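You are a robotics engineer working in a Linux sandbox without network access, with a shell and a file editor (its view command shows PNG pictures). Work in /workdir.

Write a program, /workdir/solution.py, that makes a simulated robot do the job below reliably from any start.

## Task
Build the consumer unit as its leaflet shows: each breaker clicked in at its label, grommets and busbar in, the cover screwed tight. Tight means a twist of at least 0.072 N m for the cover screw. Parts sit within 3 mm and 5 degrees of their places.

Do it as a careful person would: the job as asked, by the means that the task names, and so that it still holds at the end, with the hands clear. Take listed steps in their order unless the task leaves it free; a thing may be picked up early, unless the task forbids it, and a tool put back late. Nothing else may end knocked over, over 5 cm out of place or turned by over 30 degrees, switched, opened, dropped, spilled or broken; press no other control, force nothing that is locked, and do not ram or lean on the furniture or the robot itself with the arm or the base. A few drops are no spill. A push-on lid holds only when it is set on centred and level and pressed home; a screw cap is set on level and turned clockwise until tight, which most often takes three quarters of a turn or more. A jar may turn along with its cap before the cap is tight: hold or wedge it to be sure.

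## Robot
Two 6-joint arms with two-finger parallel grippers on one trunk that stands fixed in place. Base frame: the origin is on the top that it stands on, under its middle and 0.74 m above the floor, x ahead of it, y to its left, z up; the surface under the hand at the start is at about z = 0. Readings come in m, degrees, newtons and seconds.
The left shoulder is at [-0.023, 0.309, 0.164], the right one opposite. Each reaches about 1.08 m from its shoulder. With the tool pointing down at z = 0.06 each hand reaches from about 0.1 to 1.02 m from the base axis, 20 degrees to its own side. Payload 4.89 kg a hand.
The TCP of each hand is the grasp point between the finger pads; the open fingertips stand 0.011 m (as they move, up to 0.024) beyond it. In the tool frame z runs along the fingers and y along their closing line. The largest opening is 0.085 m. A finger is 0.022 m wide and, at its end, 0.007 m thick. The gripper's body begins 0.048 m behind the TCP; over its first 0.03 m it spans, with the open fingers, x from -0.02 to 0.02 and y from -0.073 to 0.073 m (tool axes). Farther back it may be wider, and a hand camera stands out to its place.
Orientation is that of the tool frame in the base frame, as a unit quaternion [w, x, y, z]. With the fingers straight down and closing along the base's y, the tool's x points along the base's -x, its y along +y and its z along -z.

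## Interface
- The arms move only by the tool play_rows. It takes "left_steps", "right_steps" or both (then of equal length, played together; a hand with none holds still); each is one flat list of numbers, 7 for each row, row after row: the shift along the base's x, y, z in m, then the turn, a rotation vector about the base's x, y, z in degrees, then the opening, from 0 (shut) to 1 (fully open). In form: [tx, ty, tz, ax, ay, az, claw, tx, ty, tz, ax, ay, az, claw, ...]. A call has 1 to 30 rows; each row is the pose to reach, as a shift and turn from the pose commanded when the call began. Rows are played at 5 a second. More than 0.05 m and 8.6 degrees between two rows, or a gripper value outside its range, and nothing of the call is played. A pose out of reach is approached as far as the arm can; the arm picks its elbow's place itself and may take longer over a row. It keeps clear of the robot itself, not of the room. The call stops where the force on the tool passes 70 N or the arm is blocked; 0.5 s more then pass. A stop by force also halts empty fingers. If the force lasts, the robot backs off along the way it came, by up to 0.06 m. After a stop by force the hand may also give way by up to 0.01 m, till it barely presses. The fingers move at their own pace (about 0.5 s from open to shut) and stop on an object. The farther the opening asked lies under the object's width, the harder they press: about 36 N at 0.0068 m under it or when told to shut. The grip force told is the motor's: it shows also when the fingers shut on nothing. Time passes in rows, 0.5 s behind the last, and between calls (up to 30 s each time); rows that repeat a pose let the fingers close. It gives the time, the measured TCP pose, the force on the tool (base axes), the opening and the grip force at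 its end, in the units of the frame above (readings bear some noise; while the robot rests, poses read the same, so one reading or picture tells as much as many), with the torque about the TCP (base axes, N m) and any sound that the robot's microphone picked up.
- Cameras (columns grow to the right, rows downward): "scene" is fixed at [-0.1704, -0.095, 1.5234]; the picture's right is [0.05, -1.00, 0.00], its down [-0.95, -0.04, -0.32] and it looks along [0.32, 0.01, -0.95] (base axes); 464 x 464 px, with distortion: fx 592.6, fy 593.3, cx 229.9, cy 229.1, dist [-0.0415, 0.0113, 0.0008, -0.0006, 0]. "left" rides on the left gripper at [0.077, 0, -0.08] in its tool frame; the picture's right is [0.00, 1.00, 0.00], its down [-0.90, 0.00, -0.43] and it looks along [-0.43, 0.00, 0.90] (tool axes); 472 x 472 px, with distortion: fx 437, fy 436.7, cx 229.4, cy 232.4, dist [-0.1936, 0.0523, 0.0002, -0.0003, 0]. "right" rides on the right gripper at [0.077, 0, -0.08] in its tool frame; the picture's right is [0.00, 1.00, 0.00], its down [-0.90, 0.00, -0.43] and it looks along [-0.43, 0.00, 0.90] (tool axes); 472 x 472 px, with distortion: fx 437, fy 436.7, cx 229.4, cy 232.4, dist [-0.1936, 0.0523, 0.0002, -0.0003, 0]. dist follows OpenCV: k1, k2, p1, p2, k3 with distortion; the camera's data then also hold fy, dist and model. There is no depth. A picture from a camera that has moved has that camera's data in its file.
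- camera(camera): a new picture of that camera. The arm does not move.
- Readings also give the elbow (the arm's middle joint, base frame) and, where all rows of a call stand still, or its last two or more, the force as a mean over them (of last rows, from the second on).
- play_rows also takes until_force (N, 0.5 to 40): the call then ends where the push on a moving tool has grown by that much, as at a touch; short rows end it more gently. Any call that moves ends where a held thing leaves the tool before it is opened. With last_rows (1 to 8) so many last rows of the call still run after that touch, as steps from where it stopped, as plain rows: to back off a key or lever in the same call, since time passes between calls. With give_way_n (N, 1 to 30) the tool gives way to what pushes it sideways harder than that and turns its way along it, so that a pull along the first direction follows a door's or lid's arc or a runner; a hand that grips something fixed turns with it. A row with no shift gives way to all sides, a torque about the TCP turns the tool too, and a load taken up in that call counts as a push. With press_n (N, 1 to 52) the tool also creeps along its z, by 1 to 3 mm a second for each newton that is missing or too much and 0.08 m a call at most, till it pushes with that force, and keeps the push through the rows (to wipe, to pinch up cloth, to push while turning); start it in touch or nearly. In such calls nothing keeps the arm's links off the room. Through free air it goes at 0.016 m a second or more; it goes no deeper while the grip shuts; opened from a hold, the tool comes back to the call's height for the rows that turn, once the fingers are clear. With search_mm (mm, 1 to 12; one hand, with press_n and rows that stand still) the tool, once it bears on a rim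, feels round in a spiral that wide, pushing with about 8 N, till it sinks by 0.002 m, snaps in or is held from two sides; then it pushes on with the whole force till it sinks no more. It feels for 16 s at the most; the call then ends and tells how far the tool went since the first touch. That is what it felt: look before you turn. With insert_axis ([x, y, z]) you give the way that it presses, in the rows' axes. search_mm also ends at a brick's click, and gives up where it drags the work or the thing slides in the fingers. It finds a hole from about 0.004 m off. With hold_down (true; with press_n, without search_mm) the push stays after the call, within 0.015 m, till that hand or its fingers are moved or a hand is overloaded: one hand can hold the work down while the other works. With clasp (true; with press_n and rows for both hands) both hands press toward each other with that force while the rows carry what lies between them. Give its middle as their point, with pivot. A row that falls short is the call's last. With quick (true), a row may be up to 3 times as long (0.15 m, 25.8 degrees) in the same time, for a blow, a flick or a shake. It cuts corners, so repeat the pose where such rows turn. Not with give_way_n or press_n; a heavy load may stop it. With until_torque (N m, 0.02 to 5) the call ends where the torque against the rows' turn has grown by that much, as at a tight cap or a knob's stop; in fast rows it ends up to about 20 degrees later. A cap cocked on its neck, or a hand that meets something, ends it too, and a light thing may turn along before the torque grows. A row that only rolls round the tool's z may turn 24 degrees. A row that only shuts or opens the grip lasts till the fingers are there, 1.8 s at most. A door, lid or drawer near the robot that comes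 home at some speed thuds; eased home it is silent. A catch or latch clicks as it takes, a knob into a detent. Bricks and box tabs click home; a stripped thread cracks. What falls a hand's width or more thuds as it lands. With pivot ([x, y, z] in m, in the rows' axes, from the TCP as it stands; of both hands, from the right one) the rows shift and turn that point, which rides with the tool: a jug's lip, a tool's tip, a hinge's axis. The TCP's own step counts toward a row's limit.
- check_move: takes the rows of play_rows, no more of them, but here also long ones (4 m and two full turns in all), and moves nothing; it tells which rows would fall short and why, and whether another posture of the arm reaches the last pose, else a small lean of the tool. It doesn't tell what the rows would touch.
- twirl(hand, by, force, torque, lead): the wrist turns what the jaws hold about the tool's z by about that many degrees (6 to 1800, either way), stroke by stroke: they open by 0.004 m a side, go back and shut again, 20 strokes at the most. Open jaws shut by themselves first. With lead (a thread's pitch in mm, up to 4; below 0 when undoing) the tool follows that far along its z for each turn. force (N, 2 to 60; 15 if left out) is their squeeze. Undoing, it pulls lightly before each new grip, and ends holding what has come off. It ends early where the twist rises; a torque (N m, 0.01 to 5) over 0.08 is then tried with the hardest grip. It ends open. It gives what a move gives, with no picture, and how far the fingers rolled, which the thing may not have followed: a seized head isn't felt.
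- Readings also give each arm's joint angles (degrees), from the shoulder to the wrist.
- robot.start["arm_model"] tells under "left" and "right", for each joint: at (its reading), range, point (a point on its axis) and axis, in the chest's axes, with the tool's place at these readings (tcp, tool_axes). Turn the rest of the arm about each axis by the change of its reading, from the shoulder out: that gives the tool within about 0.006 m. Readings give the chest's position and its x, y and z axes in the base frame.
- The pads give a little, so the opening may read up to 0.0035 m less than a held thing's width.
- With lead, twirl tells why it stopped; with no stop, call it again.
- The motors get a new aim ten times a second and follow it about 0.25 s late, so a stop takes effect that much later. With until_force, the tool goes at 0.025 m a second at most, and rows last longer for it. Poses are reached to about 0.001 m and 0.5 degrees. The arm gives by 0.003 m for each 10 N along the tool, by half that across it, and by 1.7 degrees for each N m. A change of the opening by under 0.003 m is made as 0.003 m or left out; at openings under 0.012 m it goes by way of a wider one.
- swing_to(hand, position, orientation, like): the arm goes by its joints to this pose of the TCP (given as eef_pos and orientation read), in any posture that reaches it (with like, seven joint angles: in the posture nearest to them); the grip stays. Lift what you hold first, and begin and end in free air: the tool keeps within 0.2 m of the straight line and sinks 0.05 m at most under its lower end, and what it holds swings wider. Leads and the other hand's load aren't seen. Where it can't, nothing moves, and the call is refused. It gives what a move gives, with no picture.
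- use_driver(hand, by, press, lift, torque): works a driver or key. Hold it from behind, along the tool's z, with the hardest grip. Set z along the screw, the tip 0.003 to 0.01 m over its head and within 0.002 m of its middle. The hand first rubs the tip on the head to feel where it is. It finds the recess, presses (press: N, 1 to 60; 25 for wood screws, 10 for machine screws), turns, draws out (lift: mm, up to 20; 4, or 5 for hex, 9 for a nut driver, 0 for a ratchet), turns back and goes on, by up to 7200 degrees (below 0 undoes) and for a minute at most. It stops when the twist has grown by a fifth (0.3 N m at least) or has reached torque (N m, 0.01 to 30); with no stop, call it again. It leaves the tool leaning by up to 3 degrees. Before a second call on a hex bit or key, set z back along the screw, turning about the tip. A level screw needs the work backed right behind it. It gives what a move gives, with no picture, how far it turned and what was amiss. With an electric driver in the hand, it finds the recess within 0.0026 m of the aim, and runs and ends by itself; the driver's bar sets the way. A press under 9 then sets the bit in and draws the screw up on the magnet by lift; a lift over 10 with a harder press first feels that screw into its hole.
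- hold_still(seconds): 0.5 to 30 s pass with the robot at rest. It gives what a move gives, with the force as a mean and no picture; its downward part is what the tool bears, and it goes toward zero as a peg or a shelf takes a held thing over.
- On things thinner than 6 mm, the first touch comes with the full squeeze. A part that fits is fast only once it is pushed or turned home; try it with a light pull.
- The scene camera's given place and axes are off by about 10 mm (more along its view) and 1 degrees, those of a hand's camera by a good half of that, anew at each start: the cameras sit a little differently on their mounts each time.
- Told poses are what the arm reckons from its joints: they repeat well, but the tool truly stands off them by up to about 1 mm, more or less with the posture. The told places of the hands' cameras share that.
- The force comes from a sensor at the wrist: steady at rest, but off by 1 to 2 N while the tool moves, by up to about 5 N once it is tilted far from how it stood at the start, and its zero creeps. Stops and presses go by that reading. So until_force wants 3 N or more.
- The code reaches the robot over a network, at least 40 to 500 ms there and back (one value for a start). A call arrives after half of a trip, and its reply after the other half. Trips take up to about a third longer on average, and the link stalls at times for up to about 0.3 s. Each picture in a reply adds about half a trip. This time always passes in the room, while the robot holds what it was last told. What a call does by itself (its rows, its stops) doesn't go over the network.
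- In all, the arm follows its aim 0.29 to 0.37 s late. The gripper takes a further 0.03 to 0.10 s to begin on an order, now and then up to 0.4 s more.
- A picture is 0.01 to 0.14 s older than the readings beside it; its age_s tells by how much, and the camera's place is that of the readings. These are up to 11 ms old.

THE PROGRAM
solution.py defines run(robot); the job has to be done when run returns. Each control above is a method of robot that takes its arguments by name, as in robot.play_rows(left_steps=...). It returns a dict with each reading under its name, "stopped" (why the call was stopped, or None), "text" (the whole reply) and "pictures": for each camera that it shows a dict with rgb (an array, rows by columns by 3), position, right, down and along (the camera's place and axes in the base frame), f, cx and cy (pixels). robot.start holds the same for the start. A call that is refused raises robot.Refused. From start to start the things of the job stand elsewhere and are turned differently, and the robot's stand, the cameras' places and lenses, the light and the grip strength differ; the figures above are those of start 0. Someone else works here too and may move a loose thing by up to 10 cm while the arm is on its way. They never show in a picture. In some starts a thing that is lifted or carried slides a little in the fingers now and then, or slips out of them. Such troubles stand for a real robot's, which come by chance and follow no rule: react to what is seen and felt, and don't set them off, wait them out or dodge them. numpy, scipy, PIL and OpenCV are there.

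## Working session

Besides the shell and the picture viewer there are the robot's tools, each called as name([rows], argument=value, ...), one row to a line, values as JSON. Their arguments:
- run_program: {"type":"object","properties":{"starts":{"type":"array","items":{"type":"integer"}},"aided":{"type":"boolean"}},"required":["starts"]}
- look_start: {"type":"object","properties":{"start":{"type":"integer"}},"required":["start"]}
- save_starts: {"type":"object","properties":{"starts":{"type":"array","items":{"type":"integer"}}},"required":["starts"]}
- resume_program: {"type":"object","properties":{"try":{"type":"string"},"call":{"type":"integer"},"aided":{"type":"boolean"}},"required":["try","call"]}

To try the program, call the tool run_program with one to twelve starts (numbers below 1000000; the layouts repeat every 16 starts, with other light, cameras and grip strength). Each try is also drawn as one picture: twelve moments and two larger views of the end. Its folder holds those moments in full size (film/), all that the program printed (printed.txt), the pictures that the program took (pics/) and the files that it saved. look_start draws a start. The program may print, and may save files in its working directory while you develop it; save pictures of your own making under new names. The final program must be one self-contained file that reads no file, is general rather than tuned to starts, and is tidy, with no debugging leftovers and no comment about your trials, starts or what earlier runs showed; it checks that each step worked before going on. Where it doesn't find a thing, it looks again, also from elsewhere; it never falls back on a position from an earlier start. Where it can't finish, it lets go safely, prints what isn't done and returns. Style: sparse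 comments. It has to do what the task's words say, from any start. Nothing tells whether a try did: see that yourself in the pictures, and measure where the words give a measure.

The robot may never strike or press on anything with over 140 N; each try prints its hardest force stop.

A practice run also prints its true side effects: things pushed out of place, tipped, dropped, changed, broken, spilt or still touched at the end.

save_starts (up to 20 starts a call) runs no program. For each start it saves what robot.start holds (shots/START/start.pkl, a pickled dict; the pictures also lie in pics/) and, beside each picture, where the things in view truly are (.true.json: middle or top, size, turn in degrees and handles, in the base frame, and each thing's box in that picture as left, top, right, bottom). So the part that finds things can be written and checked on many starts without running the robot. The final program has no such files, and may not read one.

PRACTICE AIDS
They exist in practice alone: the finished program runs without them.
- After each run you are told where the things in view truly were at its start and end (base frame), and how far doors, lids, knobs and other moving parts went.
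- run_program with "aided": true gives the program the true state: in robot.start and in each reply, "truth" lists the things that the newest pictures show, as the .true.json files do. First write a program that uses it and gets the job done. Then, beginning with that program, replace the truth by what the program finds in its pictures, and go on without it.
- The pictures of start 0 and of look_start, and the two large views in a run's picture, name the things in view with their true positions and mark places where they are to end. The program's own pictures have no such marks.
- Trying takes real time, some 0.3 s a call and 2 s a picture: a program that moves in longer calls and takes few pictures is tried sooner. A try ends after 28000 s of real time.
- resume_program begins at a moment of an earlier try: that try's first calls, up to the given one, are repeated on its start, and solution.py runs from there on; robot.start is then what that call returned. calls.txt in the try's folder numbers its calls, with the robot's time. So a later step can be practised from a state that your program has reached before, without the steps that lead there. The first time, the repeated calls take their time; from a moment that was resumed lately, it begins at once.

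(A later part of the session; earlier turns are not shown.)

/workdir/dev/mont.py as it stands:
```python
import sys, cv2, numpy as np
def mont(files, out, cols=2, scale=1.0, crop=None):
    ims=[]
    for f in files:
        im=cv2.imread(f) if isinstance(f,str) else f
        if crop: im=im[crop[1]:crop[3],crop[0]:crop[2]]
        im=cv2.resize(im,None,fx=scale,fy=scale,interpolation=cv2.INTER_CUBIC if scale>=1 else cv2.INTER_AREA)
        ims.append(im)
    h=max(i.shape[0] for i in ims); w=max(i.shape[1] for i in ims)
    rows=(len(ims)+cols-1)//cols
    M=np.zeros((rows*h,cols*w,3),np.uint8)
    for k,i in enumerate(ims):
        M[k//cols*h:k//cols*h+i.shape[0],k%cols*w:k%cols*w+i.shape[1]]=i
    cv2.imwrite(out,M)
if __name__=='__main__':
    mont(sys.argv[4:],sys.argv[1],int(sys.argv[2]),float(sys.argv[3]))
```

```bash
cd /workdir; cat src/c_view.py src/d_room.py; cat dev/lib.py dev/x0.py dev/tab.py
```

```text
# ---------------------------------------------------------------- pictures and pose fitting

class View:
    """One picture. mount is the correction of the told camera pose, shared by a hand's pictures."""

    def __init__(self, picture, mount, hides=()):
        self.rgb = cv2.GaussianBlur(np.asarray(picture["rgb"], np.float32), (0, 0), 0.6)
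        self.f = np.array([picture["f"], picture.get("fy", picture["f"])])
        self.c = np.array([picture["cx"], picture["cy"]])
        self.dist = np.array(picture.get("dist", np.zeros(5)), float)
        u, _, vt = np.linalg.svd(np.c_[picture["right"], picture["down"], picture["along"]])
        self.told = pose(picture["position"], u @ vt)
        self.mount, self.hides = mount, list(hides)
        self.size = np.array(self.rgb.shape[1::-1])
        slopes = np.linalg.norm(self.rgb[:, 2:] - self.rgb[:, :-2], axis=2) / 2
        self.grain = 0.4 + float(np.percentile(slopes, 35))

    @property
    def T(self):
        return self.told @ self.mount

    def project(self, points):
        T = self.T
        c = (points - T[:3, 3]) @ T[:3, :3]
        depth = np.maximum(c[..., 2], 1e-4)
        x, y = np.clip(c[..., 0] / depth, -1.1, 1.1), np.clip(c[..., 1] / depth, -1.1, 1.1)
        k1, k2, p1, p2, k3 = self.dist
        r = x * x + y * y
        s = 1 + r * (k1 + r * (k2 + r * k3))
        bent = np.stack([x * s + 2 * p1 * x * y + p2 * (r + 2 * x * x),
                         y * s + 2 * p2 * x * y + p1 * (r + 2 * y * y)], -1)
        return bent * self.f + self.c

    def sample(self, uv):
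        uv = np.asarray(uv, np.float32).reshape(len(uv), -1, 2)
        return cv2.remap(self.rgb, uv, None, cv2.INTER_LINEAR, borderMode=cv2.BORDER_REPLICATE)

    def sees(self, points, others=(), border=4):
        uv = self.project(points)
        free = ((uv > border) & (uv < self.size - 1 - border)).all(1)
        for thing in [*self.hides, *others]:
            if not free.any():
                break
            back = inv(thing.T)
            eye = carry(back, self.T[:3, 3])
            rays = carry(back, points[free]) - eye
            radius = np.linalg.norm(thing.shape.bounds[1] - thing.shape.centre)
            if np.linalg.norm(np.cross(unit(rays), thing.shape.centre - eye), axis=1).min() < radius:
                free[free] = thing.shape.cast(eye, rays)[0] > 1 - 0.5 * MM / np.linalg.norm(rays, axis=1)
        return free


class Edges:
    """The edges of a shape that a view should show, and the steps in the picture near them."""

    def __init__(self, shape, T, view, others=()):
        self.view = view
        eye = carry(inv(T), view.T[:3, 3])
        P, along = shape.outline(eye)
        keep = view.sees(carry(T, P), others)
        P, along = P[keep], along[keep]
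        across = np.cross(unit(P - eye), along)
        far = np.linalg.norm(P - eye, axis=1)
        keep = (shape.cast(eye, P - eye)[0] > 1 - 0.4 * MM / far) & (np.linalg.norm(across, axis=1) > 0.25)
        P, along = P[keep], along[keep]
        pixel = unit(across[keep]) * far[keep, None] / view.f[0]
        pieces, faces = [], []
        for offset in (-2.2, -0.6, 0.6, 2.2):
            _, piece, axis = shape.cast(eye, P + offset * pixel - eye)
            pieces.append(piece)
            faces.append(np.where(piece < 0, -1, 3 * shape.paint[piece] + axis))
        lone = (faces[0] == faces[1]) & (faces[2] == faces[3])
        change = (shape.colour[pieces[2]] - shape.colour[pieces[1]]) * ((pieces[1] >= 0) & (pieces[2] >= 0))[:, None]
        plain = faces[1] == faces[2]
        self.P, self.along, self.pixel = P[lone], along[lone], pixel[lone]
        self.change = (unit(change) * (np.linalg.norm(change, axis=1) > 150)[:, None])[lone]
        self.weight = np.where(plain, 0.4, 1.0)[lone]

    def __len__(self):
        return len(self.P)

    def search(self, T, reach):
        view, P = self.view, carry(T, self.P)
        self.uv = view.project(P)
        along = unit(view.project(carry(T, self.P + 0.2 * MM * self.along)) - self.uv)
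        normal = np.c_[-along[:, 1], along[:, 0]]
        side = view.project(carry(T, self.P + self.pixel)) - self.uv
        self.normal = normal * np.where((normal * side).sum(1) < 0, -1, 1)[:, None]
        s = np.arange(-reach - 1.25, reach + 1.3, 0.5)
        grid = self.uv[:, None] + s[:, None] * self.normal[:, None]
        profile = sum(view.sample(grid + k * along[:, None]) for k in (-1.2, 0, 1.2)) / 3
        slope = (profile[:, 3:] - profile[:, :-3]) / 1.5
        signed = np.maximum((slope * self.change[:, None]).sum(-1), 0)
        g = np.where(self.change.any(1)[:, None], signed, np.linalg.norm(slope, axis=-1))
        a, b, c = g[:, :-2], g[:, 1:-1], g[:, 2:]
        peak = (b >= a) & (b > c)
        self.at = s[2:-3] + 0.25 + 0.25 * (a - c) / np.where(peak, a - 2 * b + c, -np.inf)
        b = b * peak
        self.strength = b ** 2 / (b ** 2 + (2.5 * view.grain) ** 2 + 0.1 * b.max(1, keepdims=True) ** 2)

    def match(self, T, width):
        """Misses in pixels, their weights, the points, and how the misses change as the points move."""
        P = carry(T, self.P)
        uv = self.view.project(P)
        miss = self.at - ((uv - self.uv) * self.normal).sum(1)[:, None]
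        good = self.strength / (1 + (miss / width) ** 2) ** 2
        n, best = np.arange(len(P)), good.argmax(1)
        slope = np.stack([((self.view.project(P + 1e-5 * e) - uv) * self.normal).sum(1) for e in (X, Y, Z)], 1)
        return miss[n, best], good[n, best] * self.weight, P, slope / 1e-5


def nudge(T, x, pivot, axes):
    R = from_rotvec(axes @ x[3:])
    return pose(pivot + R @ (T[:3, 3] - pivot) + axes @ x[:3], R @ T[:3, :3])


def twist_rows(P, slope, pivot, axes):
    return np.c_[slope @ axes, np.cross(P - pivot, slope) @ axes]


def spread(mm, deg):
    return np.r_[np.multiply(mm, MM), np.radians(deg)]


ON_TABLE = spread((20, 20, 1.0), (0.4, 0.4, 20))
EDGE_NOISE = 1.0


def fit(shape, T0, views, sigma=ON_TABLE, axes=np.eye(3), reaches=(6, 4, 2.5, 2), others=(), pivot=None):
    """The pose near T0 at which the shape's edges lie on the pictures', the share that do, and their count."""
    pivot = carry(T0, shape.centre) if pivot is None else pivot
    x, T, seen = np.zeros(6), T0, []
    for k, reach in enumerate(reaches):
        if k % 2 == 0:
            seen = [e for e in (Edges(shape, T, v, others) for v in views) if len(e)]
        for e in seen:
            e.search(T, reach)
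        for width in (0.8, 0.55, 0.4):
            H, b = np.diag(sigma ** -2.0), -x / sigma ** 2
            for e in seen:
                miss, w, P, slope = e.match(T, width * reach)
                J = twist_rows(P, slope, pivot + axes @ x[:3], axes)
                H += J.T @ (J * w[:, None]) / EDGE_NOISE ** 2
                b += J.T @ (miss * w) / EDGE_NOISE ** 2
            x = x + np.linalg.solve(H, b)
            T = nudge(T0, x, pivot, axes)
    count = sum(e.weight.sum() for e in seen)
    return T, sum(e.match(T, 1.6)[1].sum() for e in seen) / max(count, 1), count


# ---------------------------------------------------------------- clearances

class Solids:
    """Posed blocks and cylinders, to measure distances to."""

    def __init__(self, things):
        rows = [(t.T[:3, :3], carry(t.T, t.shape.mid[k]), t.shape.half[k], t.shape.round[k])
                for t in things for k in np.flatnonzero(t.shape.solid)]
        R, mid, self.half, self.round = (np.array(c) for c in zip(*rows))
        self.axes = np.concatenate(R, 1)
        self.offset = np.einsum("mij,mi->mj", R, mid).ravel()

    def gaps(self, balls):
        d = np.abs(balls[:, :3] @ self.axes - self.offset).reshape(len(balls), -1, 3)
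        d[:, self.round, 0] = np.hypot(d[:, self.round, 0], d[:, self.round, 1])
        d[:, self.round, 1] = 0
        d -= self.half
        out = np.maximum(d, 0)
        return (np.sqrt((out * out).sum(-1)) + np.minimum(d.max(-1), 0)).min(1) - balls[:, 3]


def moved(T, balls):
    return np.c_[carry(T, balls[:, :3]), balls[:, 3]]


def hand_balls(gap):
    """Balls that fill the gripper in the tool frame; the bulky ones have some room to spare."""
    tip, g = tip_reach(gap) / MM, gap / 2 / MM
    balls = [(0, 0, -105, 42), (0, 0, -140, 45), (83, 0, -92, 23), (58, 0, -103, 12),
             (-43, 0, -81, 21), (-43, 0, -99, 21), (0, 0, -67, 22)]
    for s in (-1, 1):
        balls += [(x, s * (g + 3.6), tip - z, 3.6) for x in (-7.4, 0, 7.4) for z in (3.6, 11, 18, 26, 34)]
        balls += [(x, s * (g + y), tip, 0) for x in (-11, 11) for y in (0, 7.2)]
        balls += [(0, s * (g + 7), tip - z, 7.5) for z in (13, 22, 31)]
        balls += [(x, s * (g + y), tip - z, 10) for x in (-10, 10) for y, z in ((8, 49), (20, 48))]
        balls += [(0, s * 24, -72, 23), (0, s * 56, -68, 18), (0, s * (36 + 0.6 * g), tip - 66, 17)]
    return np.array(balls) * MM


def part_balls(shape):
    """Small balls along the edges of a carried part."""
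    P = shape.outline(shape.centre + X)[0]
    _, first = np.unique(np.round(P / 0.008), axis=0, return_index=True)
    P = np.r_[P[first], shape.corners] if not shape.round[shape.solid].any() else P[::2]
    return np.c_[P, np.zeros(len(P))]


def finger_shape(gap):
    tip, g = tip_reach(gap) / MM, gap / 2 / MM
    pieces = []
    for s in (-1, 1):
        pieces += [box("black", 11.8, (s * (g - 0.7), s * (g + 8.5)), (tip - 39, tip + 0.8)),
                   box("black", 9, (s * g, s * (g + 15)), (tip - 39, tip - 3)),
                   box("black", 20, (s * (g - 2), s * (g + 32)), (-70, tip - 34))]
    return Shape(pieces, 1000)


def tube(r, length):
    return Shape([rod("grey", 0, 0, r, (0, length))], 1000)


FOOT = Shape([rod("grey", 0, 0, 76, (0, 30)), rod("grey", 0, 0, 64, (0, 232))], 1000)
HOUSING, UPPER_TUBE, ELBOW, FORE_TUBE = tube(63, 150), tube(52, 425), tube(60, 270), tube(44, 392)
WRIST_TUBE, KNUCKLE = tube(42, 250), tube(42, 160)
GRIPPER = Shape([rod("grey", 0, 0, 42, (-300, -78)), box("grey", 21, 74, (-90, 25)),
                 box("grey", (-57, 102), 20, (-112, -70))], 1000)
MAST = [Thing("mast", Shape([rod("grey", 0, 0, 48, (0, 80)), box("grey", (-100, 68), 28, (80, 104))], 1000), pose()),
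        Thing("mast", tube(18, 1100), pose((0, 0, 0.1), ry(-14)))]
SELF_MARGIN = 0.016


def arm_things(chain, q):
    """The links, from the base to the hand."""
    T, side, shoulder, elbow, wrist, out = chain.frames(q)
    across = aiming(side, Z)
    links = [(FOOT, pose(chain.base)), (HOUSING, pose(shoulder + 0.062 * side, across)),
             (UPPER_TUBE, pose(shoulder + 0.138 * side, aiming(elbow - shoulder, side))),
             (FORE_TUBE, pose(elbow + 0.007 * side, aiming(wrist - elbow, side))),
             (ELBOW, pose(elbow - 0.058 * side, across)), (WRIST_TUBE, pose(wrist - 0.06 * side, across)),
             (KNUCKLE, pose(wrist + SIDE * side - 0.055 * out, aiming(out, side))), (GRIPPER, T)]
    return [Thing("arm", shape, place) for shape, place in links]


def arm_balls(chain, q):
    """The tool pose, and balls along the upper arm, the forearm and the wrist."""
    T, side, shoulder, elbow, wrist, out = chain.frames(q)
    knuckle, top = wrist + SIDE * side, T[:3, 3] - HAND * T[:3, 2]

    def row(a, b, n, r):
        return np.c_[a + np.linspace(0, 1, n)[:, None] * (b - a), np.full(n, r)]

    upper = [row(shoulder + 0.1 * side, shoulder + 0.175 * side, 3, 0.066),
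             row(shoulder + 0.138 * side, elbow + 0.138 * side, 8, 0.06), row(elbow - 0.02 * side, elbow + 0.17 * side, 4, 0.07)]
    fore = row(elbow, wrist, 9, 0.052)
    joints = [row(wrist - 0.025 * side, knuckle, 5, 0.05), row(knuckle - 0.025 * out, top, 4, 0.05),
              row(top - 0.025 * T[:3, 2], top + 0.07 * T[:3, 2], 4, 0.05)]
    return T, np.concatenate(upper), fore, np.concatenate(joints)


class Space:
    """Tells how clear of the room and of the robot a posture of one arm is."""

    def __init__(self, chain, things, other_arm, gap, load=None):
        self.chain = chain
        self.room, self.robot = Solids(things), Solids(other_arm + MAST)
        self.hand, self.load = hand_balls(gap), np.zeros((0, 4)) if load is None else load

    def of_hand(self, T):
        balls = moved(T, np.r_[self.hand, self.load])
        return min(self.room.gaps(balls).min(), (balls[:, 2] - balls[:, 3]).min())

    def of_arm(self, q):
        T, upper, fore, wrist = arm_balls(self.chain, q)
        links = np.r_[upper, fore, wrist]
        ends = np.r_[wrist, moved(T, self.hand), moved(T, self.load)]
        own = arm_things(self.chain, q)
        bulk = np.where(np.r_[ends[:, 3], links[:, 3]] > 0.015, 0.007, 0)
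        robot = min((self.robot.gaps(np.r_[ends, links]) + bulk).min(),
                    (Solids(own[:3]).gaps(ends) + bulk[:len(ends)]).min(),
                    Solids(own[3:4]).gaps(ends[len(wrist):]).min() + 0.007)
        return min(robot - SELF_MARGIN, self.room.gaps(links).min(), (links[:, 2] - links[:, 3]).min())

    def clear(self, q):
        return min(self.of_hand(self.chain.fk(q)), self.of_arm(q))
import glob,pickle,sys,os
sys.path.insert(0,'/workdir/dev')
for f in sorted(glob.glob('/workdir/src/*.py')): exec(compile(open(f).read(),f,'exec'))
from mont import mont
from show import load
def draw(view,things,scale=3,reach=2,crop=True,others=(),gam=0.8,size=None):
    im=(255*(np.clip(view.rgb,0,255)[...,::-1]/255)**gam).astype(np.uint8)
    pts=[]
    for shape,T in things:
        e=Edges(shape,T,view,others)
        if len(e):
            e.search(T,reach); m,w,_,_=e.match(T,1.6); pts+=list(zip(e.uv,w/e.weight))
    o=np.zeros(2)
    if crop and pts:
        U=np.array([p[0] for p in pts]); c=(U.min(0)+U.max(0))/2; h=(U.max(0)-U.min(0)).max()/2+12
        o=c-h; scale=(size or 450)/(2*h); n=int(size or 450)
    else: n=int(472*scale)
    im=cv2.warpAffine(im,np.array([[scale,0,-o[0]*scale],[0,scale,-o[1]*scale]]),(n,n),flags=cv2.INTER_CUBIC)
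    for uv,w in pts: cv2.circle(im,tuple(int(x) for x in np.round((uv-o)*scale*16)),18,(0,int(255*min(1,2*w)),int(255*min(1,2-2*w))),-1,cv2.LINE_AA,4)
    return im
import numpy as np, pickle, os, time
from scipy.spatial.transform import Rotation as Rot




DOWN = np.diag([-1.0, 1.0, -1.0])
def qmat(q): return Rot.from_quat([q[1], q[2], q[3], q[0]]).as_matrix()

class XX:
    def __init__(s, robot):
        s.r = robot; s.last = robot.start; s.n = 0
        s.cmd = {h: [np.array(s.last[h+'_eef_pos']), qmat(s.last[h+'_orientation']), min(1.0, s.last[h+'_finger_gap']/0.085)] for h in ('left','right')}
    def move(s, h, p=None, R=None, g=None, v=0.04, w=8.0, hold=1, verbose=False, **kw):
        p0, R0, g0 = s.cmd[h]
        p = p0 if p is None else np.array(p, float); R = R0 if R is None else R; g = g0 if g is None else g
        rv = Rot.from_matrix(R @ R0.T).as_rotvec(degrees=True)
        n = max(1, int(np.ceil(max(np.linalg.norm(p-p0)/v, np.linalg.norm(rv)/w))))
        k = 0
        while k < n:
            m = min(n-k, 28)
            rows = [list((p-p0)*(i+1)/n) + list(rv*(i+1)/n) + [g] for i in range(m)]
            k += m
            if k == n: rows += [rows[-1]]*hold
            s.last = s.r.play_rows(**{h+'_steps': [float(x) for r in rows for x in r]}, **kw)
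            if verbose: print(s.last['text'])
            if s.last['stopped']:
                print('STOPPED', s.last['stopped'])
                s.cmd[h] = [np.array(s.last[h+'_eef_pos']), qmat(s.last[h+'_orientation']), g]
                return s.last
        s.cmd[h] = [p, R, g]
        e = np.array(s.last[h+'_eef_pos'])-p
        if np.linalg.norm(e) > 0.002: print('off', h, p, e)
        return s.last
    def shot(s, h, name=None):
        r = s.r.camera(camera=h)
        pickle.dump({k: v for k, v in r.items()}, open('shot_%s.pkl' % (name or '%03d' % s.n), 'wb'))
        s.n += 1
        return r
    def look(s, h, cam, yaw, pitch, name=None):
        """camera at cam; pitch = lean of the view from straight down, toward yaw"""
        R = rz(yaw) @ ry(-(pitch-25.5)) @ DOWN
        s.move(h, np.array(cam) - R @ [0.077, 0, -0.08], R)
        return s.shot(h, name)
    def at(s, h, target, dist, yaw, pitch, name=None, up=0.0):
        d = rz(yaw) @ ry(-(pitch+up)) @ np.array([0, 0, -1.0])
        return s.look(h, np.array(target) - d*dist, yaw, pitch, name)
import json,glob,pickle,collections
T=collections.defaultdict(list)
for s in range(16):
    seen={}
    for f in glob.glob(f'shots/{s}/pics/*.true.json'):
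        for t in json.load(open(f))['things']:
            seen[(t['name'],tuple(t.get('centre',t.get('top',[]))))]=t
    for (n,c),t in seen.items():
        T[n].append((s,c,t.get('yaw'),t.get('tilt'),t.get('size'),{k:v for k,v in t.items() if k not in('name','centre','yaw','tilt','size','box','foot_top_z')}))
for n in T:
    print(n, T[n][0][4])
    print('   '+' | '.join(f"{r[0]}: {r[1][0]:.3f},{r[1][1]:.3f},{r[1][2]:.3f} y{r[2]} t{r[3]} {r[5] or ''}" for r in T[n]))
for s in range(16):
    d=pickle.load(open(f'shots/{s}/start.pkl','rb'))
    print(s,d['left_eef_pos'],d['right_eef_pos'],d['left_orientation'],d['right_orientation'],d['chest position'],d['pictures']['left']['rgb'].shape,d['pictures']['left']['f'],d['pictures']['right']['f'])
```

```bash
cd /workdir; python3 dev/tab.py; cat dev/e1.py; cat dev/show.py dev/mont.py
```

```text
comb busbar [0.106, 0.009, 0.027]
   0: 0.121,0.030,0.014 y97.0 t0  | 1: 0.121,-0.150,0.014 y-179.0 t0  | 2: 0.132,0.036,0.014 y50.0 t0  | 3: 0.106,0.051,0.014 y134.0 t0  | 4: 0.161,-0.038,0.014 y-83.0 t0  | 5: 0.128,-0.077,0.014 y109.0 t0  | 6: 0.120,-0.012,0.014 y89.0 t0  | 7: 0.136,0.058,0.014 y91.0 t0  | 8: 0.142,0.056,0.005 y-109.0 t90  | 9: 0.182,-0.067,0.005 y8.0 t90  | 10: 0.160,-0.050,0.014 y83.0 t0  | 11: 0.094,-0.014,0.014 y-74.0 t0  | 12: 0.129,-0.042,0.014 y-33.0 t0  | 13: 0.210,-0.021,0.021 y-90.0 t0  | 14: 0.125,-0.204,0.014 y132.0 t0  | 15: 0.187,-0.122,0.014 y-179.0 t0 
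cable grommet [0.034, 0.009, 0.031]
   0: 0.248,0.208,0.015 y-46.0 t0  | 0: 0.084,0.134,0.015 y-62.0 t0  | 0: 0.175,0.102,0.015 y36.0 t0  | 1: 0.179,0.254,0.015 y123.0 t0  | 1: 0.244,0.178,0.015 y-133.0 t0  | 1: 0.115,0.008,0.015 y-24.0 t0  | 2: 0.149,0.242,0.015 y-23.0 t0  | 2: 0.210,0.160,0.023 y-90.0 t0  | 2: 0.210,0.100,0.023 y-90.0 t0  | 3: 0.262,0.238,0.015 y82.0 t0  | 3: 0.102,0.137,0.015 y-57.0 t0  | 3: 0.246,0.083,0.015 y167.0 t0  | 4: 0.145,0.254,0.015 y129.0 t0  | 4: 0.098,0.013,0.015 y-172.0 t0  | 5: 0.129,0.079,0.015 y105.0 t0  | 5: 0.261,0.140,0.015 y22.0 t0  | 5: 0.178,0.100,0.015 y-120.0 t0  | 6: 0.327,0.149,0.015 y155.0 t0  | 6: 0.174,0.061,0.015 y-52.0 t0  | 7: 0.105,0.226,0.015 y-38.0 t0  | 7: 0.097,0.134,0.015 y-11.0 t0  | 7: 0.174,0.071,0.015 y156.0 t0  | 8: 0.067,0.109,0.015 y120.0 t0  | 8: 0.139,0.123,0.015 y-154.0 t0  | 9: 0.175,0.071,0.015 y-124.0 t0  | 10: 0.120,0.230,0.015 y90.0 t0  | 10: 0.110,0.147,0.015 y113.0 t0  | 10: 0.247,0.092,0.015 y-47.0 t0  | 11: 0.147,0.209,0.015 y-80.0 t0  | 12: 0.097,0.177,0.015 y-2.0 t0  | 12: 0.175,0.155,0.015 y-164.0 t0  | 12: 0.101,0.025,0.015 y-148.0 t0  | 13: 0.292,0.170,0.015 y26.0 t0  | 13: 0.210,0.100,0.023 y-90.0 t0  | 14: 0.118,-0.012,0.015 y-158.0 t0  | 14: 0.176,-0.111,0.015 y-113.0 t0  | 14: 0.060,-0.169,0.015 y-105.0 t0  | 15: 0.077,0.110,0.015 y39.0 t0  | 15: 0.131,0.148,0.015 y77.0 t0  | 15: 0.111,0.058,0.015 y-94.0 t0 
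consumer unit cover [0.232, 0.15, 0.025]
   0: 0.376,0.268,0.013 y-92.0 t0  | 1: 0.375,0.305,0.013 y-81.0 t0  | 2: 0.361,0.274,0.013 y-97.0 t0  | 3: 0.362,0.369,0.013 y-89.0 t0  | 4: 0.350,0.300,0.013 y-106.0 t0  | 5: 0.346,0.303,0.013 y106.0 t0  | 6: 0.360,0.301,0.013 y86.0 t0  | 7: 0.370,0.322,0.013 y15.0 t0  | 8: 0.376,0.305,0.013 y-92.0 t0  | 9: 0.378,0.325,0.013 y-85.0 t0  | 10: 0.341,0.286,0.013 y-90.0 t0  | 11: 0.362,0.267,0.013 y-96.0 t0  | 12: 0.373,0.295,0.013 y-108.0 t0  | 13: 0.415,0.359,0.013 y7.0 t0  | 14: 0.378,0.077,0.013 y113.0 t0  | 15: 0.355,0.270,0.013 y-90.0 t0 
main switch [0.036, 0.082, 0.081]
   0: 0.485,-0.407,0.018 y166.0 t90  | 1: 0.234,-0.488,0.018 y-167.0 t90  | 2: 0.020,-0.166,0.018 y127.0 t90  | 3: 0.228,-0.435,0.018 y-102.0 t90  | 4: 0.347,-0.442,0.018 y-132.0 t90  | 5: 0.446,-0.407,0.018 y55.0 t90  | 6: 0.508,-0.409,0.018 y-46.0 t90  | 7: 0.443,-0.439,0.018 y93.0 t90  | 8: 0.214,-0.086,0.018 y-108.0 t90  | 9: 0.295,-0.410,0.018 y44.0 t90  | 10: 0.090,-0.161,0.018 y-116.0 t90  | 11: 0.482,-0.426,0.018 y27.0 t90  | 12: 0.359,-0.318,0.041 y-87.0 t0  | 13: 0.283,-0.449,0.018 y-133.0 t90  | 14: 0.414,-0.521,0.041 y-89.0 t0  | 15: 0.359,-0.322,0.041 y-94.0 t0 
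earth leakage breaker [0.036, 0.082, 0.081]
   0: 0.183,-0.152,0.018 y86.0 t90  | 1: 0.133,-0.244,0.018 y-26.0 t90  | 2: 0.189,-0.136,0.018 y76.0 t90  | 3: 0.135,-0.060,0.018 y73.0 t90  | 4: 0.092,-0.128,0.018 y18.0 t90  | 5: 0.159,-0.204,0.018 y-20.0 t90  | 6: 0.117,-0.177,0.018 y95.0 t90  | 7: 0.192,-0.180,0.018 y-128.0 t90  | 8: 0.208,-0.171,0.018 y128.0 t90  | 9: 0.158,-0.141,0.018 y-133.0 t90  | 10: 0.252,-0.164,0.041 y-163.0 t0  | 11: 0.142,-0.157,0.018 y19.0 t90  | 12: 0.150,-0.212,0.018 y172.0 t90  | 13: 0.151,-0.184,0.018 y-108.0 t90  | 14: 0.216,-0.383,0.018 y176.0 t90  | 15: 0.031,-0.141,0.018 y-66.0 t90 
oven breaker [0.018, 0.082, 0.081]
   0: 0.184,-0.325,0.041 y-94.0 t0  | 1: 0.250,-0.308,0.041 y-95.0 t0  | 2: 0.223,-0.306,0.041 y-87.0 t0  | 3: 0.200,-0.149,0.041 y-107.0 t0  | 5: 0.321,-0.326,0.041 y-88.0 t0  | 6: 0.377,-0.308,0.041 y-97.0 t0  | 7: 0.281,-0.316,0.041 y-68.0 t0  | 8: 0.203,-0.263,0.041 y-91.0 t0  | 9: 0.144,-0.228,0.041 y-75.0 t0  | 11: 0.306,-0.311,0.041 y-82.0 t0  | 12: 0.183,-0.326,0.041 y-97.0 t0  | 13: 0.228,-0.316,0.041 y-82.0 t0  | 14: 0.203,-0.524,0.041 y-82.0 t0  | 15: 0.143,-0.272,0.041 y-69.0 t0 
hob breaker [0.018, 0.082, 0.081]
   0: 0.436,-0.180,0.041 y-83.0 t0  | 1: 0.348,-0.188,0.041 y-95.0 t0  | 2: 0.383,-0.212,0.041 y-89.0 t0  | 3: 0.369,-0.144,0.041 y-95.0 t0  | 4: 0.440,-0.195,0.041 y-103.0 t0  | 5: 0.285,-0.198,0.041 y-77.0 t0  | 6: 0.366,-0.209,0.041 y-107.0 t0  | 7: 0.351,-0.183,0.041 y-98.0 t0  | 8: 0.411,-0.154,0.041 y-85.0 t0  | 9: 0.299,-0.155,0.041 y-84.0 t0  | 10: 0.387,-0.206,0.041 y-110.0 t0  | 11: 0.361,-0.208,0.041 y-70.0 t0  | 12: 0.369,-0.203,0.041 y-87.0 t0  | 13: 0.257,-0.184,0.041 y-102.0 t0  | 14: 0.438,-0.411,0.041 y-84.0 t0  | 15: 0.495,-0.175,0.041 y-89.0 t0 
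socket breaker [0.018, 0.082, 0.081]
   0: 0.371,-0.320,0.041 y-82.0 t0  | 1: 0.386,-0.424,0.041 y-72.0 t0  | 2: 0.376,-0.358,0.041 y-86.0 t0  | 3: 0.413,-0.270,0.041 y-114.0 t0  | 4: 0.366,-0.362,0.041 y-111.0 t0  | 5: 0.286,-0.407,0.041 y-103.0 t0  | 6: 0.379,-0.360,0.041 y-96.0 t0  | 7: 0.337,-0.416,0.041 y-97.0 t0  | 8: 0.294,-0.364,0.041 y-66.0 t0  | 9: 0.348,-0.307,0.041 y-100.0 t0  | 10: 0.396,-0.415,0.041 y-59.0 t0  | 11: 0.328,-0.422,0.041 y-95.0 t0  | 12: 0.355,-0.419,0.041 y-91.0 t0  | 13: 0.353,-0.312,0.041 y-103.0 t0  | 14: 0.388,-0.582,0.041 y-112.0 t0  | 15: 0.255,-0.414,0.041 y-81.0 t0 
fan breaker [0.018, 0.082, 0.081]
   0: 0.188,-0.236,0.041 y-96.0 t0  | 1: 0.251,-0.236,0.041 y-92.0 t0  | 2: 0.261,-0.240,0.041 y-82.0 t0  | 3: 0.229,-0.235,0.041 y-69.0 t0  | 4: 0.219,-0.307,0.041 y-93.0 t0  | 5: 0.256,-0.252,0.041 y-80.0 t0  | 6: 0.175,-0.275,0.041 y-84.0 t0  | 7: 0.176,-0.282,0.041 y-100.0 t0  | 8: 0.233,-0.223,0.041 y-98.0 t0  | 9: 0.267,-0.227,0.041 y-111.0 t0  | 10: 0.342,-0.299,0.041 y-92.0 t0  | 11: 0.186,-0.273,0.041 y-108.0 t0  | 12: 0.253,-0.274,0.041 y-96.0 t0  | 13: 0.258,-0.228,0.041 y-89.0 t0  | 15: 0.269,-0.196,0.041 y-106.0 t0 
lighting breaker [0.018, 0.082, 0.081]
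   0: 0.303,-0.240,0.041 y-104.0 t0  | 1: 0.380,-0.294,0.041 y-63.0 t0  | 2: 0.381,-0.290,0.041 y-66.0 t0  | 3: 0.332,-0.192,0.041 y-98.0 t0  | 4: 0.336,-0.225,0.041 y-94.0 t0  | 5: 0.415,-0.193,0.041 y-108.0 t0  | 6: 0.259,-0.211,0.041 y-85.0 t0  | 7: 0.348,-0.244,0.041 y-94.0 t0  | 8: 0.389,-0.230,0.041 y-78.0 t0  | 9: 0.387,-0.253,0.041 y-68.0 t0  | 10: 0.266,-0.253,0.041 y-101.0 t0  | 11: 0.392,-0.271,0.041 y-89.0 t0  | 12: 0.422,-0.264,0.041 y-89.0 t0  | 13: 0.359,-0.204,0.041 y-96.0 t0  | 14: 0.362,-0.460,0.041 y-96.0 t0  | 15: 0.381,-0.220,0.041 y-94.0 t0 
blanking piece [0.018, 0.082, 0.072]
   0: 0.235,-0.376,0.036 y-106.0 t0  | 1: 0.260,-0.388,0.036 y-67.0 t0  | 2: 0.146,-0.256,0.036 y-80.0 t0  | 3: 0.348,-0.353,0.036 y-69.0 t0  | 4: 0.227,-0.392,0.036 y-123.0 t0  | 5: 0.190,-0.322,0.036 y-114.0 t0  | 6: 0.255,-0.369,0.036 y-103.0 t0  | 7: 0.306,-0.369,0.036 y-91.0 t0  | 8: 0.180,-0.316,0.036 y-85.0 t0  | 9: 0.189,-0.300,0.036 y-96.0 t0  | 10: 0.266,-0.397,0.036 y-78.0 t0  | 11: 0.186,-0.333,0.036 y-109.0 t0  | 12: 0.336,-0.382,0.036 y-89.0 t0  | 13: 0.124,-0.291,0.036 y-121.0 t0  | 14: 0.246,-0.582,0.036 y-92.0 t0  | 15: 0.213,-0.360,0.036 y-81.0 t0 
electric cross screwdriver [0.042, 0.042, 0.134]
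   0: 0.492,-0.271,0.159 y-72.0 t0  | 1: 0.482,-0.302,0.159 y-85.0 t0  | 2: 0.504,-0.285,0.159 y-108.0 t0  | 3: 0.532,-0.260,0.159 y-65.0 t0  | 4: 0.502,-0.294,0.159 y-80.0 t0  | 5: 0.522,-0.266,0.159 y-94.0 t0  | 6: 0.531,-0.278,0.159 y-89.0 t0  | 7: 0.482,-0.281,0.159 y-107.0 t0  | 8: 0.515,-0.219,0.159 y-91.0 t0  | 9: 0.508,-0.230,0.159 y-71.0 t0  | 10: 0.482,-0.290,0.159 y-84.0 t0  | 11: 0.491,-0.283,0.159 y-101.0 t0  | 12: 0.523,-0.306,0.159 y-94.0 t0  | 13: 0.490,-0.275,0.159 y-123.0 t0  | 15: 0.517,-0.307,0.159 y-112.0 t0 
consumer unit leaflet [0.42, 0.193, 0.265]
   0: 0.600,0.086,0.133 y-86.0 t0  | 2: 0.579,0.022,0.133 y-90.0 t0  | 3: 0.593,0.100,0.133 y-95.0 t0  | 4: 0.614,0.016,0.133 y-92.0 t0  | 5: 0.570,0.082,0.133 y-88.0 t0  | 9: 0.602,0.105,0.133 y-88.0 t0  | 10: 0.561,0.027,0.133 y-89.0 t0  | 11: 0.610,0.075,0.133 y-93.0 t0  | 13: 0.614,0.015,0.133 y-90.0 t0  | 14: 0.612,-0.160,0.133 y-89.0 t0  | 15: 0.564,0.064,0.133 y-91.0 t0 
way bar (green end pushed in: it drives in; red: o None
   0: 0.488,-0.273,0.108 yNone tNone {'moves': 'slides', 'axis': [-0.95, -0.31, -0.01], 'now': 0.005, 'shut_open': [-0.005, 0.005]} | 1: 0.478,-0.302,0.108 yNone tNone {'moves': 'slides', 'axis': [-1.0, -0.08, -0.01], 'now': 0.005, 'shut_open': [-0.005, 0.005]} | 2: 0.500,-0.283,0.108 yNone tNone {'moves': 'slides', 'axis': [-0.95, 0.31, -0.01], 'now': 0.005, 'shut_open': [-0.005, 0.005]} | 3: 0.528,-0.262,0.108 yNone tNone {'moves': 'slides', 'axis': [-0.91, -0.42, -0.01], 'now': 0.005, 'shut_open': [-0.005, 0.005]} | 4: 0.498,-0.294,0.108 yNone tNone {'moves': 'slides', 'axis': [-0.99, -0.17, -0.01], 'now': 0.005, 'shut_open': [-0.005, 0.005]} | 5: 0.518,-0.266,0.108 yNone tNone {'moves': 'slides', 'axis': [-1.0, 0.08, -0.01], 'now': 0.005, 'shut_open': [-0.005, 0.005]} |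 6: 0.526,-0.278,0.108 yNone tNone {'moves': 'slides', 'axis': [-1.0, -0.01, -0.01], 'now': 0.005, 'shut_open': [-0.005, 0.005]} | 7: 0.478,-0.280,0.108 yNone tNone {'moves': 'slides', 'axis': [-0.96, 0.29, -0.01], 'now': 0.005, 'shut_open': [-0.005, 0.005]} | 8: 0.510,-0.219,0.108 yNone tNone {'moves': 'slides', 'axis': [-1.0, 0.02, -0.01], 'now': 0.005, 'shut_open': [-0.005, 0.005]} | 9: 0.503,-0.231,0.108 yNone tNone {'moves': 'slides', 'axis': [-0.95, -0.32, -0.01], 'now': 0.005, 'shut_open': [-0.005, 0.005]} | 10: 0.478,-0.291,0.108 yNone tNone {'moves': 'slides', 'axis': [-0.99, -0.1, -0.01], 'now': 0.005, 'shut_open': [-0.005, 0.005]} | 11: 0.487,-0.282,0.108 yNone tNone {'moves': 'slides', 'axis': [-0.98, 0.19, -0.01], 'now': 0.005, 'shut_open': [-0.005, 0.005]} | 12: 0.519,-0.305,0.108 yNone tNone {'moves': 'slides', 'axis': [-1.0, 0.07, -0.01], 'now': 0.005, 'shut_open': [-0.005, 0.005]} | 13: 0.486,-0.273,0.108 yNone tNone {'moves': 'slides', 'axis': [-0.84, 0.54, -0.01], 'now': 0.005, 'shut_open': [-0.005, 0.005]} | 15: 0.513,-0.305,0.108 yNone tNone {'moves': 'slides', 'axis': [-0.93, 0.37, -0.01], 'now': 0.005, 'shut_open': [-0.005, 0.005]}
cover screw [0.009, 0.009, 0.018]
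   1: 0.254,0.265,0.003 y82.0 t80  | 6: 0.164,0.397,0.003 y156.0 t80  | 7: 0.203,0.388,0.004 y22.0 t79  | 8: 0.132,0.289,0.004 y148.0 t79  | 8: 0.175,0.241,0.004 y69.0 t79  | 9: 0.259,0.364,0.004 y175.0 t79  | 9: 0.142,0.307,0.003 y-107.0 t80  | 11: 0.245,0.405,0.003 y84.0 t80  | 12: 0.182,0.401,0.003 y50.0 t80  | 13: 0.254,0.447,0.004 y133.0 t79 
electric cross screwdriver shaft None
   4: 0.503,-0.293,0.055 yNone tNone {'moves': 'turns', 'axis': [-0.01, 0.0, 1.0], 'pivot': [0.503, -0.293, 0.006], 'now': 0.0, 'shut_open': [0.0, 360.0]} | 6: 0.532,-0.278,0.055 yNone tNone {'moves': 'turns', 'axis': [-0.01, 0.0, 1.0], 'pivot': [0.532, -0.278, 0.006], 'now': 0.0, 'shut_open': [0.0, 360.0]} | 10: 0.483,-0.290,0.055 yNone tNone {'moves': 'turns', 'axis': [-0.01, 0.0, 1.0], 'pivot': [0.483, -0.29, 0.006], 'now': 0.0, 'shut_open': [0.0, 360.0]} | 11: 0.492,-0.283,0.055 yNone tNone {'moves': 'turns', 'axis': [-0.01, 0.0, 1.0], 'pivot': [0.492, -0.283, 0.006], 'now': 0.0, 'shut_open': [0.0, 360.0]}
tool block [0.105, 0.07, 0.07]
   4: 0.503,-0.293,0.035 y-80.0 t0 
0 [0.4714, -0.0541, 0.279] [0.3761, -0.4169, 0.3665] [0.0, 0.001, 1.0, 0.001] [0.0, 0.002, 1.0, 0.0] [0.0001, -0.0, 0.164] (472, 472, 3) 437.0 437.0
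1 [0.4665, -0.0903, 0.3058] [0.3009, -0.7734, 0.3112] [0.002, 0.003, 1.0, -0.001] [0.0, -0.001, 1.0, 0.0] [0.0, 0.0002, 0.1642] (472, 472, 3) 437.0 437.0
2 [0.5603, 0.0261, 0.3627] [0.3938, -0.4849, 0.3042] [0.0, 0.0, 1.0, 0.0] [-0.002, 0.0, 1.0, 0.0] [0.0, 0.0001, 0.164] (472, 472, 3) 437.0 437.0
3 [0.5569, 0.0624, 0.3261] [0.5115, -0.3992, 0.3067] [0.0, 0.0, 1.0, -0.001] [0.0, -0.001, 1.0, -0.001] [0.0002, -0.0, 0.164] (472, 472, 3) 437.0 437.0
4 [0.4662, -0.0887, 0.3299] [0.3454, -0.4902, 0.3762] [0.0, 0.0, 1.0, 0.0] [0.0, 0.0, 1.0, 0.0] [-0.0001, 0.0001, 0.1641] (472, 472, 3) 437.0 437.0
5 [0.4746, -0.016, 0.2886] [0.3121, -0.4672, 0.3703] [0.001, 0.001, 1.0, 0.0] [0.0, -0.001, 1.0, -0.002] [0.0, -0.0001, 0.1639] (472, 472, 3) 437.0 437.0
6 [0.3854, -0.0491, 0.3524] [0.3754, -0.4175, 0.3425] [0.0, -0.001, 1.0, -0.001] [-0.001, 0.0, 1.0, 0.0] [0.0, 0.0, 0.164] (472, 472, 3) 437.0 437.0
7 [0.5592, -0.049, 0.3283] [0.3861, -0.4061, 0.3084] [0.0, -0.001, 1.0, 0.0] [0.0, -0.001, 1.0, 0.0] [-0.0001, -0.0001, 0.1638] (472, 472, 3) 437.0 437.0
8 [0.3881, -0.0214, 0.3685] [0.3488, -0.4393, 0.2858] [0.0, -0.001, 1.0, 0.0] [-0.002, -0.002, 1.0, 0.0] [0.0001, 0.0, 0.1637] (472, 472, 3) 437.0 437.0
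9 [0.4749, -0.0066, 0.2893] [0.4535, -0.6325, 0.3443] [0.0, 0.0, 1.0, -0.001] [0.0, 0.001, 1.0, -0.001] [-0.0001, -0.0001, 0.164] (472, 472, 3) 437.0 437.0
10 [0.3871, -0.0297, 0.378] [0.372, -0.4202, 0.3807] [0.0, 0.0, 1.0, 0.0] [-0.001, -0.004, 1.0, -0.001] [-0.0, -0.0001, 0.1639] (472, 472, 3) 437.0 437.0
11 [0.4753, -0.0139, 0.2757] [0.324, -0.4588, 0.2882] [0.0, -0.002, 1.0, 0.0] [0.001, -0.001, 1.0, -0.002] [0.0001, 0.0001, 0.1639] (472, 472, 3) 437.0 437.0
12 [0.4677, -0.0825, 0.3454] [0.3637, -0.4273, 0.3311] [0.001, -0.001, 1.0, 0.0] [0.0, 0.0, 1.0, 0.0] [0.0001, -0.0, 0.1641] (472, 472, 3) 437.0 437.0
13 [0.5584, -0.0559, 0.306] [0.3366, -0.3346, 0.2935] [0.001, -0.001, 1.0, 0.0] [0.0, 0.0, 1.0, 0.0] [-0.0, 0.0001, 0.1639] (472, 472, 3) 437.0 437.0
14 [0.384, -0.0583, 0.3682] [0.2088, -1.1369, 0.3395] [0.001, 0.0, 1.0, 0.0] [0.0, 0.0, 1.0, 0.0] [-0.0001, 0.0001, 0.1642] (472, 472, 3) 437.0 437.0
15 [0.4724, -0.0444, 0.2923] [0.2605, -0.2878, 0.3385] [0.0, 0.0, 1.0, 0.0] [0.001, -0.001, 1.0, 0.0] [-0.0, -0.0, 0.164] (472, 472, 3) 437.0 437.0
import pickle
def run(robot):
    x = XX(robot)
    x.move('left', [0.38, 0.2, 0.3], DOWN)
    x.move('right', [0.38, -0.45, 0.33], DOWN)
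    ch = {h: Chain(robot.start['arm_model'][h], np.array(robot.start['chest position'])) for h in HANDS}
    rng = np.random.default_rng(0)
    out = []
    for k in range(420):
        h = 'left'
        T0 = pose(x.last[h+'_eef_pos'], qmat(x.last[h+'_orientation']))
        if k < 260:
            a = rng.uniform(-100, 30); r = rng.uniform(0.08, 0.22)
            p = ch[h].base + rz(a) @ [r, 0, rng.uniform(0.02, 0.2)]
        elif k < 360:
            p = [rng.uniform(-0.05, 0.1), rng.uniform(-0.12, 0.12), rng.uniform(0.02, 0.25)]
        else:
            p = [rng.uniform(0.05, 0.35), rng.uniform(-0.45, -0.3), rng.uniform(0.02, 0.3)]
        az = rng.uniform(0, 360); tilt = rng.choice([0, 0, 20, 45])
        R = rz(az) @ ry(tilt) @ rz(-az) @ rz(rng.uniform(-130, 130)) @ DOWN
        T1 = pose(p, R)
        Ts = [blend(T0, T1, t) for t in [0.1, 0.2] + list(np.linspace(0.3, 1, 28))]
        rows = [list(T[:3, 3]-T0[:3, 3]) + list(np.degrees(rotvec(T[:3, :3] @ T0[:3, :3].T))) + [1.0] for T in Ts]
        try:
            r = robot.check_move(**{h+'_steps': [float(v) for r in rows for v in r]})
            out.append((Ts, r['text']))
        except robot.Refused as e:
            out.append((Ts, 'REF ' + str(e)))
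    pickle.dump((out, x.last, robot.start), open('probe.pkl', 'wb'))
    x.move('left', [0.3, 0.15, 0.2], rz(-90)@DOWN)
    for R, g in ((DOWN, 0.1), (DOWN, 0.5), (DOWN, 1.0), (ry(20)@DOWN, 0.1), (ry(45)@DOWN, 0.1), (ry(60)@DOWN, 0.1)):
        x.move('left', [0.14, -0.055, 0.15], rz(0)@DOWN, g=g)
        x.move('left', [0.14, -0.055, 0.045], rz(90)@R, g=g, hold=3)
        print(x.last['left_eef_pos'], x.last['left_ft_force'])
        r = x.move('left', [0.14, -0.055, 0.005], v=0.002, until_force=4)
        print(r['text'].split('left_joint')[0], r['text'].split('chest axes')[-1])
        r = robot.hold_still(seconds=0.5); print(r['left_eef_pos'], r['left_ft_force'])
        x.move('left', [0.14, -0.055, 0.045])
import sys,pickle,glob,cv2,numpy as np
sys.path.insert(0,'/workdir/dev')
from mont import mont
def load(run,name):
    d=pickle.load(open(glob.glob(f'/workdir/runs/{run}*/shot_{name}.pkl')[0],'rb'))
    return list(d['pictures'].values())[0]
if __name__=='__main__':
    out,cols,scale,run=sys.argv[1:5]
    mont([load(run,n)['rgb'][::-1,::-1,::-1] for n in sys.argv[5:]],out,int(cols),float(scale))
import sys, cv2, numpy as np
def mont(files, out, cols=2, scale=1.0, crop=None):
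    ims=[]
    for f in files:
        im=cv2.imread(f) if isinstance(f,str) else f
        if crop: im=im[crop[1]:crop[3],crop[0]:crop[2]]
        im=cv2.resize(im,None,fx=scale,fy=scale,interpolation=cv2.INTER_CUBIC if scale>=1 else cv2.INTER_AREA)
        ims.append(im)
    h=max(i.shape[0] for i in ims); w=max(i.shape[1] for i in ims)
    rows=(len(ims)+cols-1)//cols
    M=np.zeros((rows*h,cols*w,3),np.uint8)
    for k,i in enumerate(ims):
        M[k//cols*h:k//cols*h+i.shape[0],k%cols*w:k%cols*w+i.shape[1]]=i
    cv2.imwrite(out,M)
if __name__=='__main__':
    mont(sys.argv[4:],sys.argv[1],int(sys.argv[2]),float(sys.argv[3]))
```

View /workdir/start0/pics/000_scene.png

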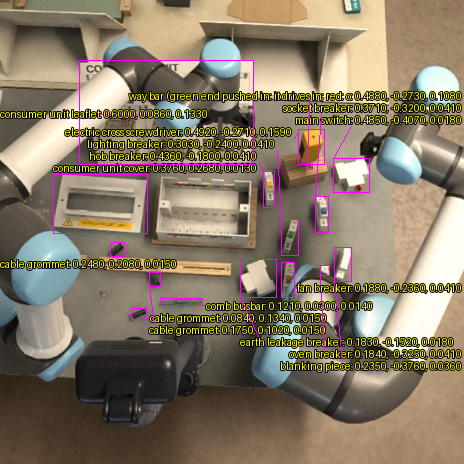

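```bash
cd /workdir; python3 dev/show.py v/a.png 4 0.9 004 Lbox0 Lbox3 Lgrom0 Lbus1 Lcov0 Rmain0 Rsock1 Rdrv0 Rdrv1 Rdrv2 Rdrv3 Rfing0; ls runs/003_start0 runs/005_start0; cat runs/006_start2/printed.txt | head -60
```

```text
runs/003_start0:
calls.txt
film
film.png
pics
printed.txt
shot_000.pkl
shot_001.pkl
shot_002.pkl
shot_003.pkl
shot_004.pkl
shot_005.pkl
shot_006.pkl
shot_007.pkl
shot_008.pkl
shot_009.pkl
shot_010.pkl
solution.py

runs/005_start0:
calls.txt
film
film.png
pics
printed.txt
shot_Lbase0.pkl
shot_Lhand0.pkl
shot_Lhand1.pkl
shot_Lhand2.pkl
shot_Lmast0.pkl
shot_Lmast1.pkl
shot_Lscrew0.pkl
shot_Lscrew1.pkl
shot_Lscrew2.pkl
solution.py
[0.1399, -0.0553, 0.0451] [0.0, -0.1, 0.8]
STOPPED stopped in row 12 (left hand): the force on the tool changed by as much as was asked; the commanded pose now lies on the row's line, as far along as the tool got
clock: 41.5
left_eef_pos: [0.1399, -0.0555, 0.0243]
left_orientation: [0.001, 0.707, -0.707, 0.001]
left_ft_force: [-0.1, -0.3, 1.3]
left_moment: [0.05, 0.01, 0.0]
left_finger_gap: 0.0091
left_gripper_force: 0.0
 : [[1.0, 0.0, 0.0], [0.0, 1.0, 0.0], [0.0, 0.0, 1.0]]
stopped in row 12 (left hand): the force on the tool changed by as much as was asked; the commanded pose now lies on the row's line, as far along as the tool got
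[0.1399, -0.0554, 0.0243] [0.1, -0.1, 1.2]
[0.1398, -0.0548, 0.0448] [0.2, -0.2, 0.8]
STOPPED stopped in row 14 (left hand): the force on the tool changed by as much as was asked; the commanded pose now lies on the row's line, as far along as the tool got
clock: 54.0
left_eef_pos: [0.1401, -0.0552, 0.0222]
left_orientation: [-0.001, 0.707, -0.707, -0.001]
left_ft_force: [-0.2, -0.6, 1.0]
left_moment: [0.08, 0.03, 0.02]
left_finger_gap: 0.0432
left_gripper_force: 0.1
 : [[1.0, 0.0, 0.0], [0.0, 1.0, 0.0], [0.0, 0.0, 1.0]]
stopped in row 14 (left hand): the force on the tool changed by as much as was asked; the commanded pose now lies on the row's line, as far along as the tool got
[0.14, -0.0552, 0.0222] [-0.5, -0.7, 0.6]
[0.1402, -0.0549, 0.0451] [-0.4, -0.6, 0.4]
STOPPED stopped in row 15 (left hand): the force on the tool changed by as much as was asked; the commanded pose now lies on the row's line, as far along as the tool got
clock: 66.5
left_eef_pos: [0.1396, -0.0544, 0.0211]
left_orientation: [0.002, 0.708, -0.706, 0.0]
left_ft_force: [-0.9, -0.6, 1.6]
left_moment: [0.12, -0.08, 0.04]
left_finger_gap: 0.0851
left_gripper_force: 0.4
 : [[1.0, 0.0, 0.0], [0.0, 1.0, 0.0], [0.0, 0.0, 1.0]]
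stopped in row 15 (left hand): the force on the tool changed by as much as was asked; the commanded pose now lies on the row's line, as far along as the tool got
[0.1397, -0.0545, 0.0212] [-0.1, -0.2, 1.3]
[0.1398, -0.0548, 0.0445] [0.2, -0.4, 0.9]
STOPPED stopped in row 11 (left hand): the force on the tool changed by as much as was asked; the commanded pose now lies on the row's line, as far along as the tool got
clock: 78.3
left_eef_pos: [0.1403, -0.055, 0.0266]
left_orientation: [-0.121, -0.695, 0.698, -0.124]
left_ft_force: [0.1, -0.3, 1.4]
left_moment: [0.07, 0.04, 0.02]
left_finger_gap: 0.0077
left_gripper_force: 0.0
 : [[1.0, 0.0, 0.0], [0.0, 1.0, 0.0], [0.0, 0.0, 1.0]]
stopped in row 11 (left hand): the force on the tool changed by as much as was asked; the commanded pose now lies on the row's line, as far along as the tool got
[0.1402, -0.055, 0.0266] [-0.1, -0.3, 1.6]
[0.1397, -0.0546, 0.0447] [0.3, -0.2, 1.3]
STOPPED stopped in row 13 (left hand): the force on the tool changed by as much as was asked; the commanded pose now lies on the row's line, as far along as the tool got
clock: 90.6
left_eef_pos: [0.1399, -0.0544, 0.025]
left_orientation: [0.271, 0.654, -0.653, 0.269]
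left_ft_force: [0.4, -0.8, 1.9]
left_moment: [0.14, 0.05, 0.01]
left_finger_gap: 0.0077
left_gripper_force: 0.0
 : [[1.0, 0.0, 0.0], [0.0, 1.0, 0.0], [0.0, 0.0, 1.0]]
stopped in row 13 (left hand): the force on the tool changed by as much as was asked; the commanded pose now lies on the row's line, as far along as the tool got
[0.1398, -0.0544, 0.025] [0.6, -0.6, 1.7]
```

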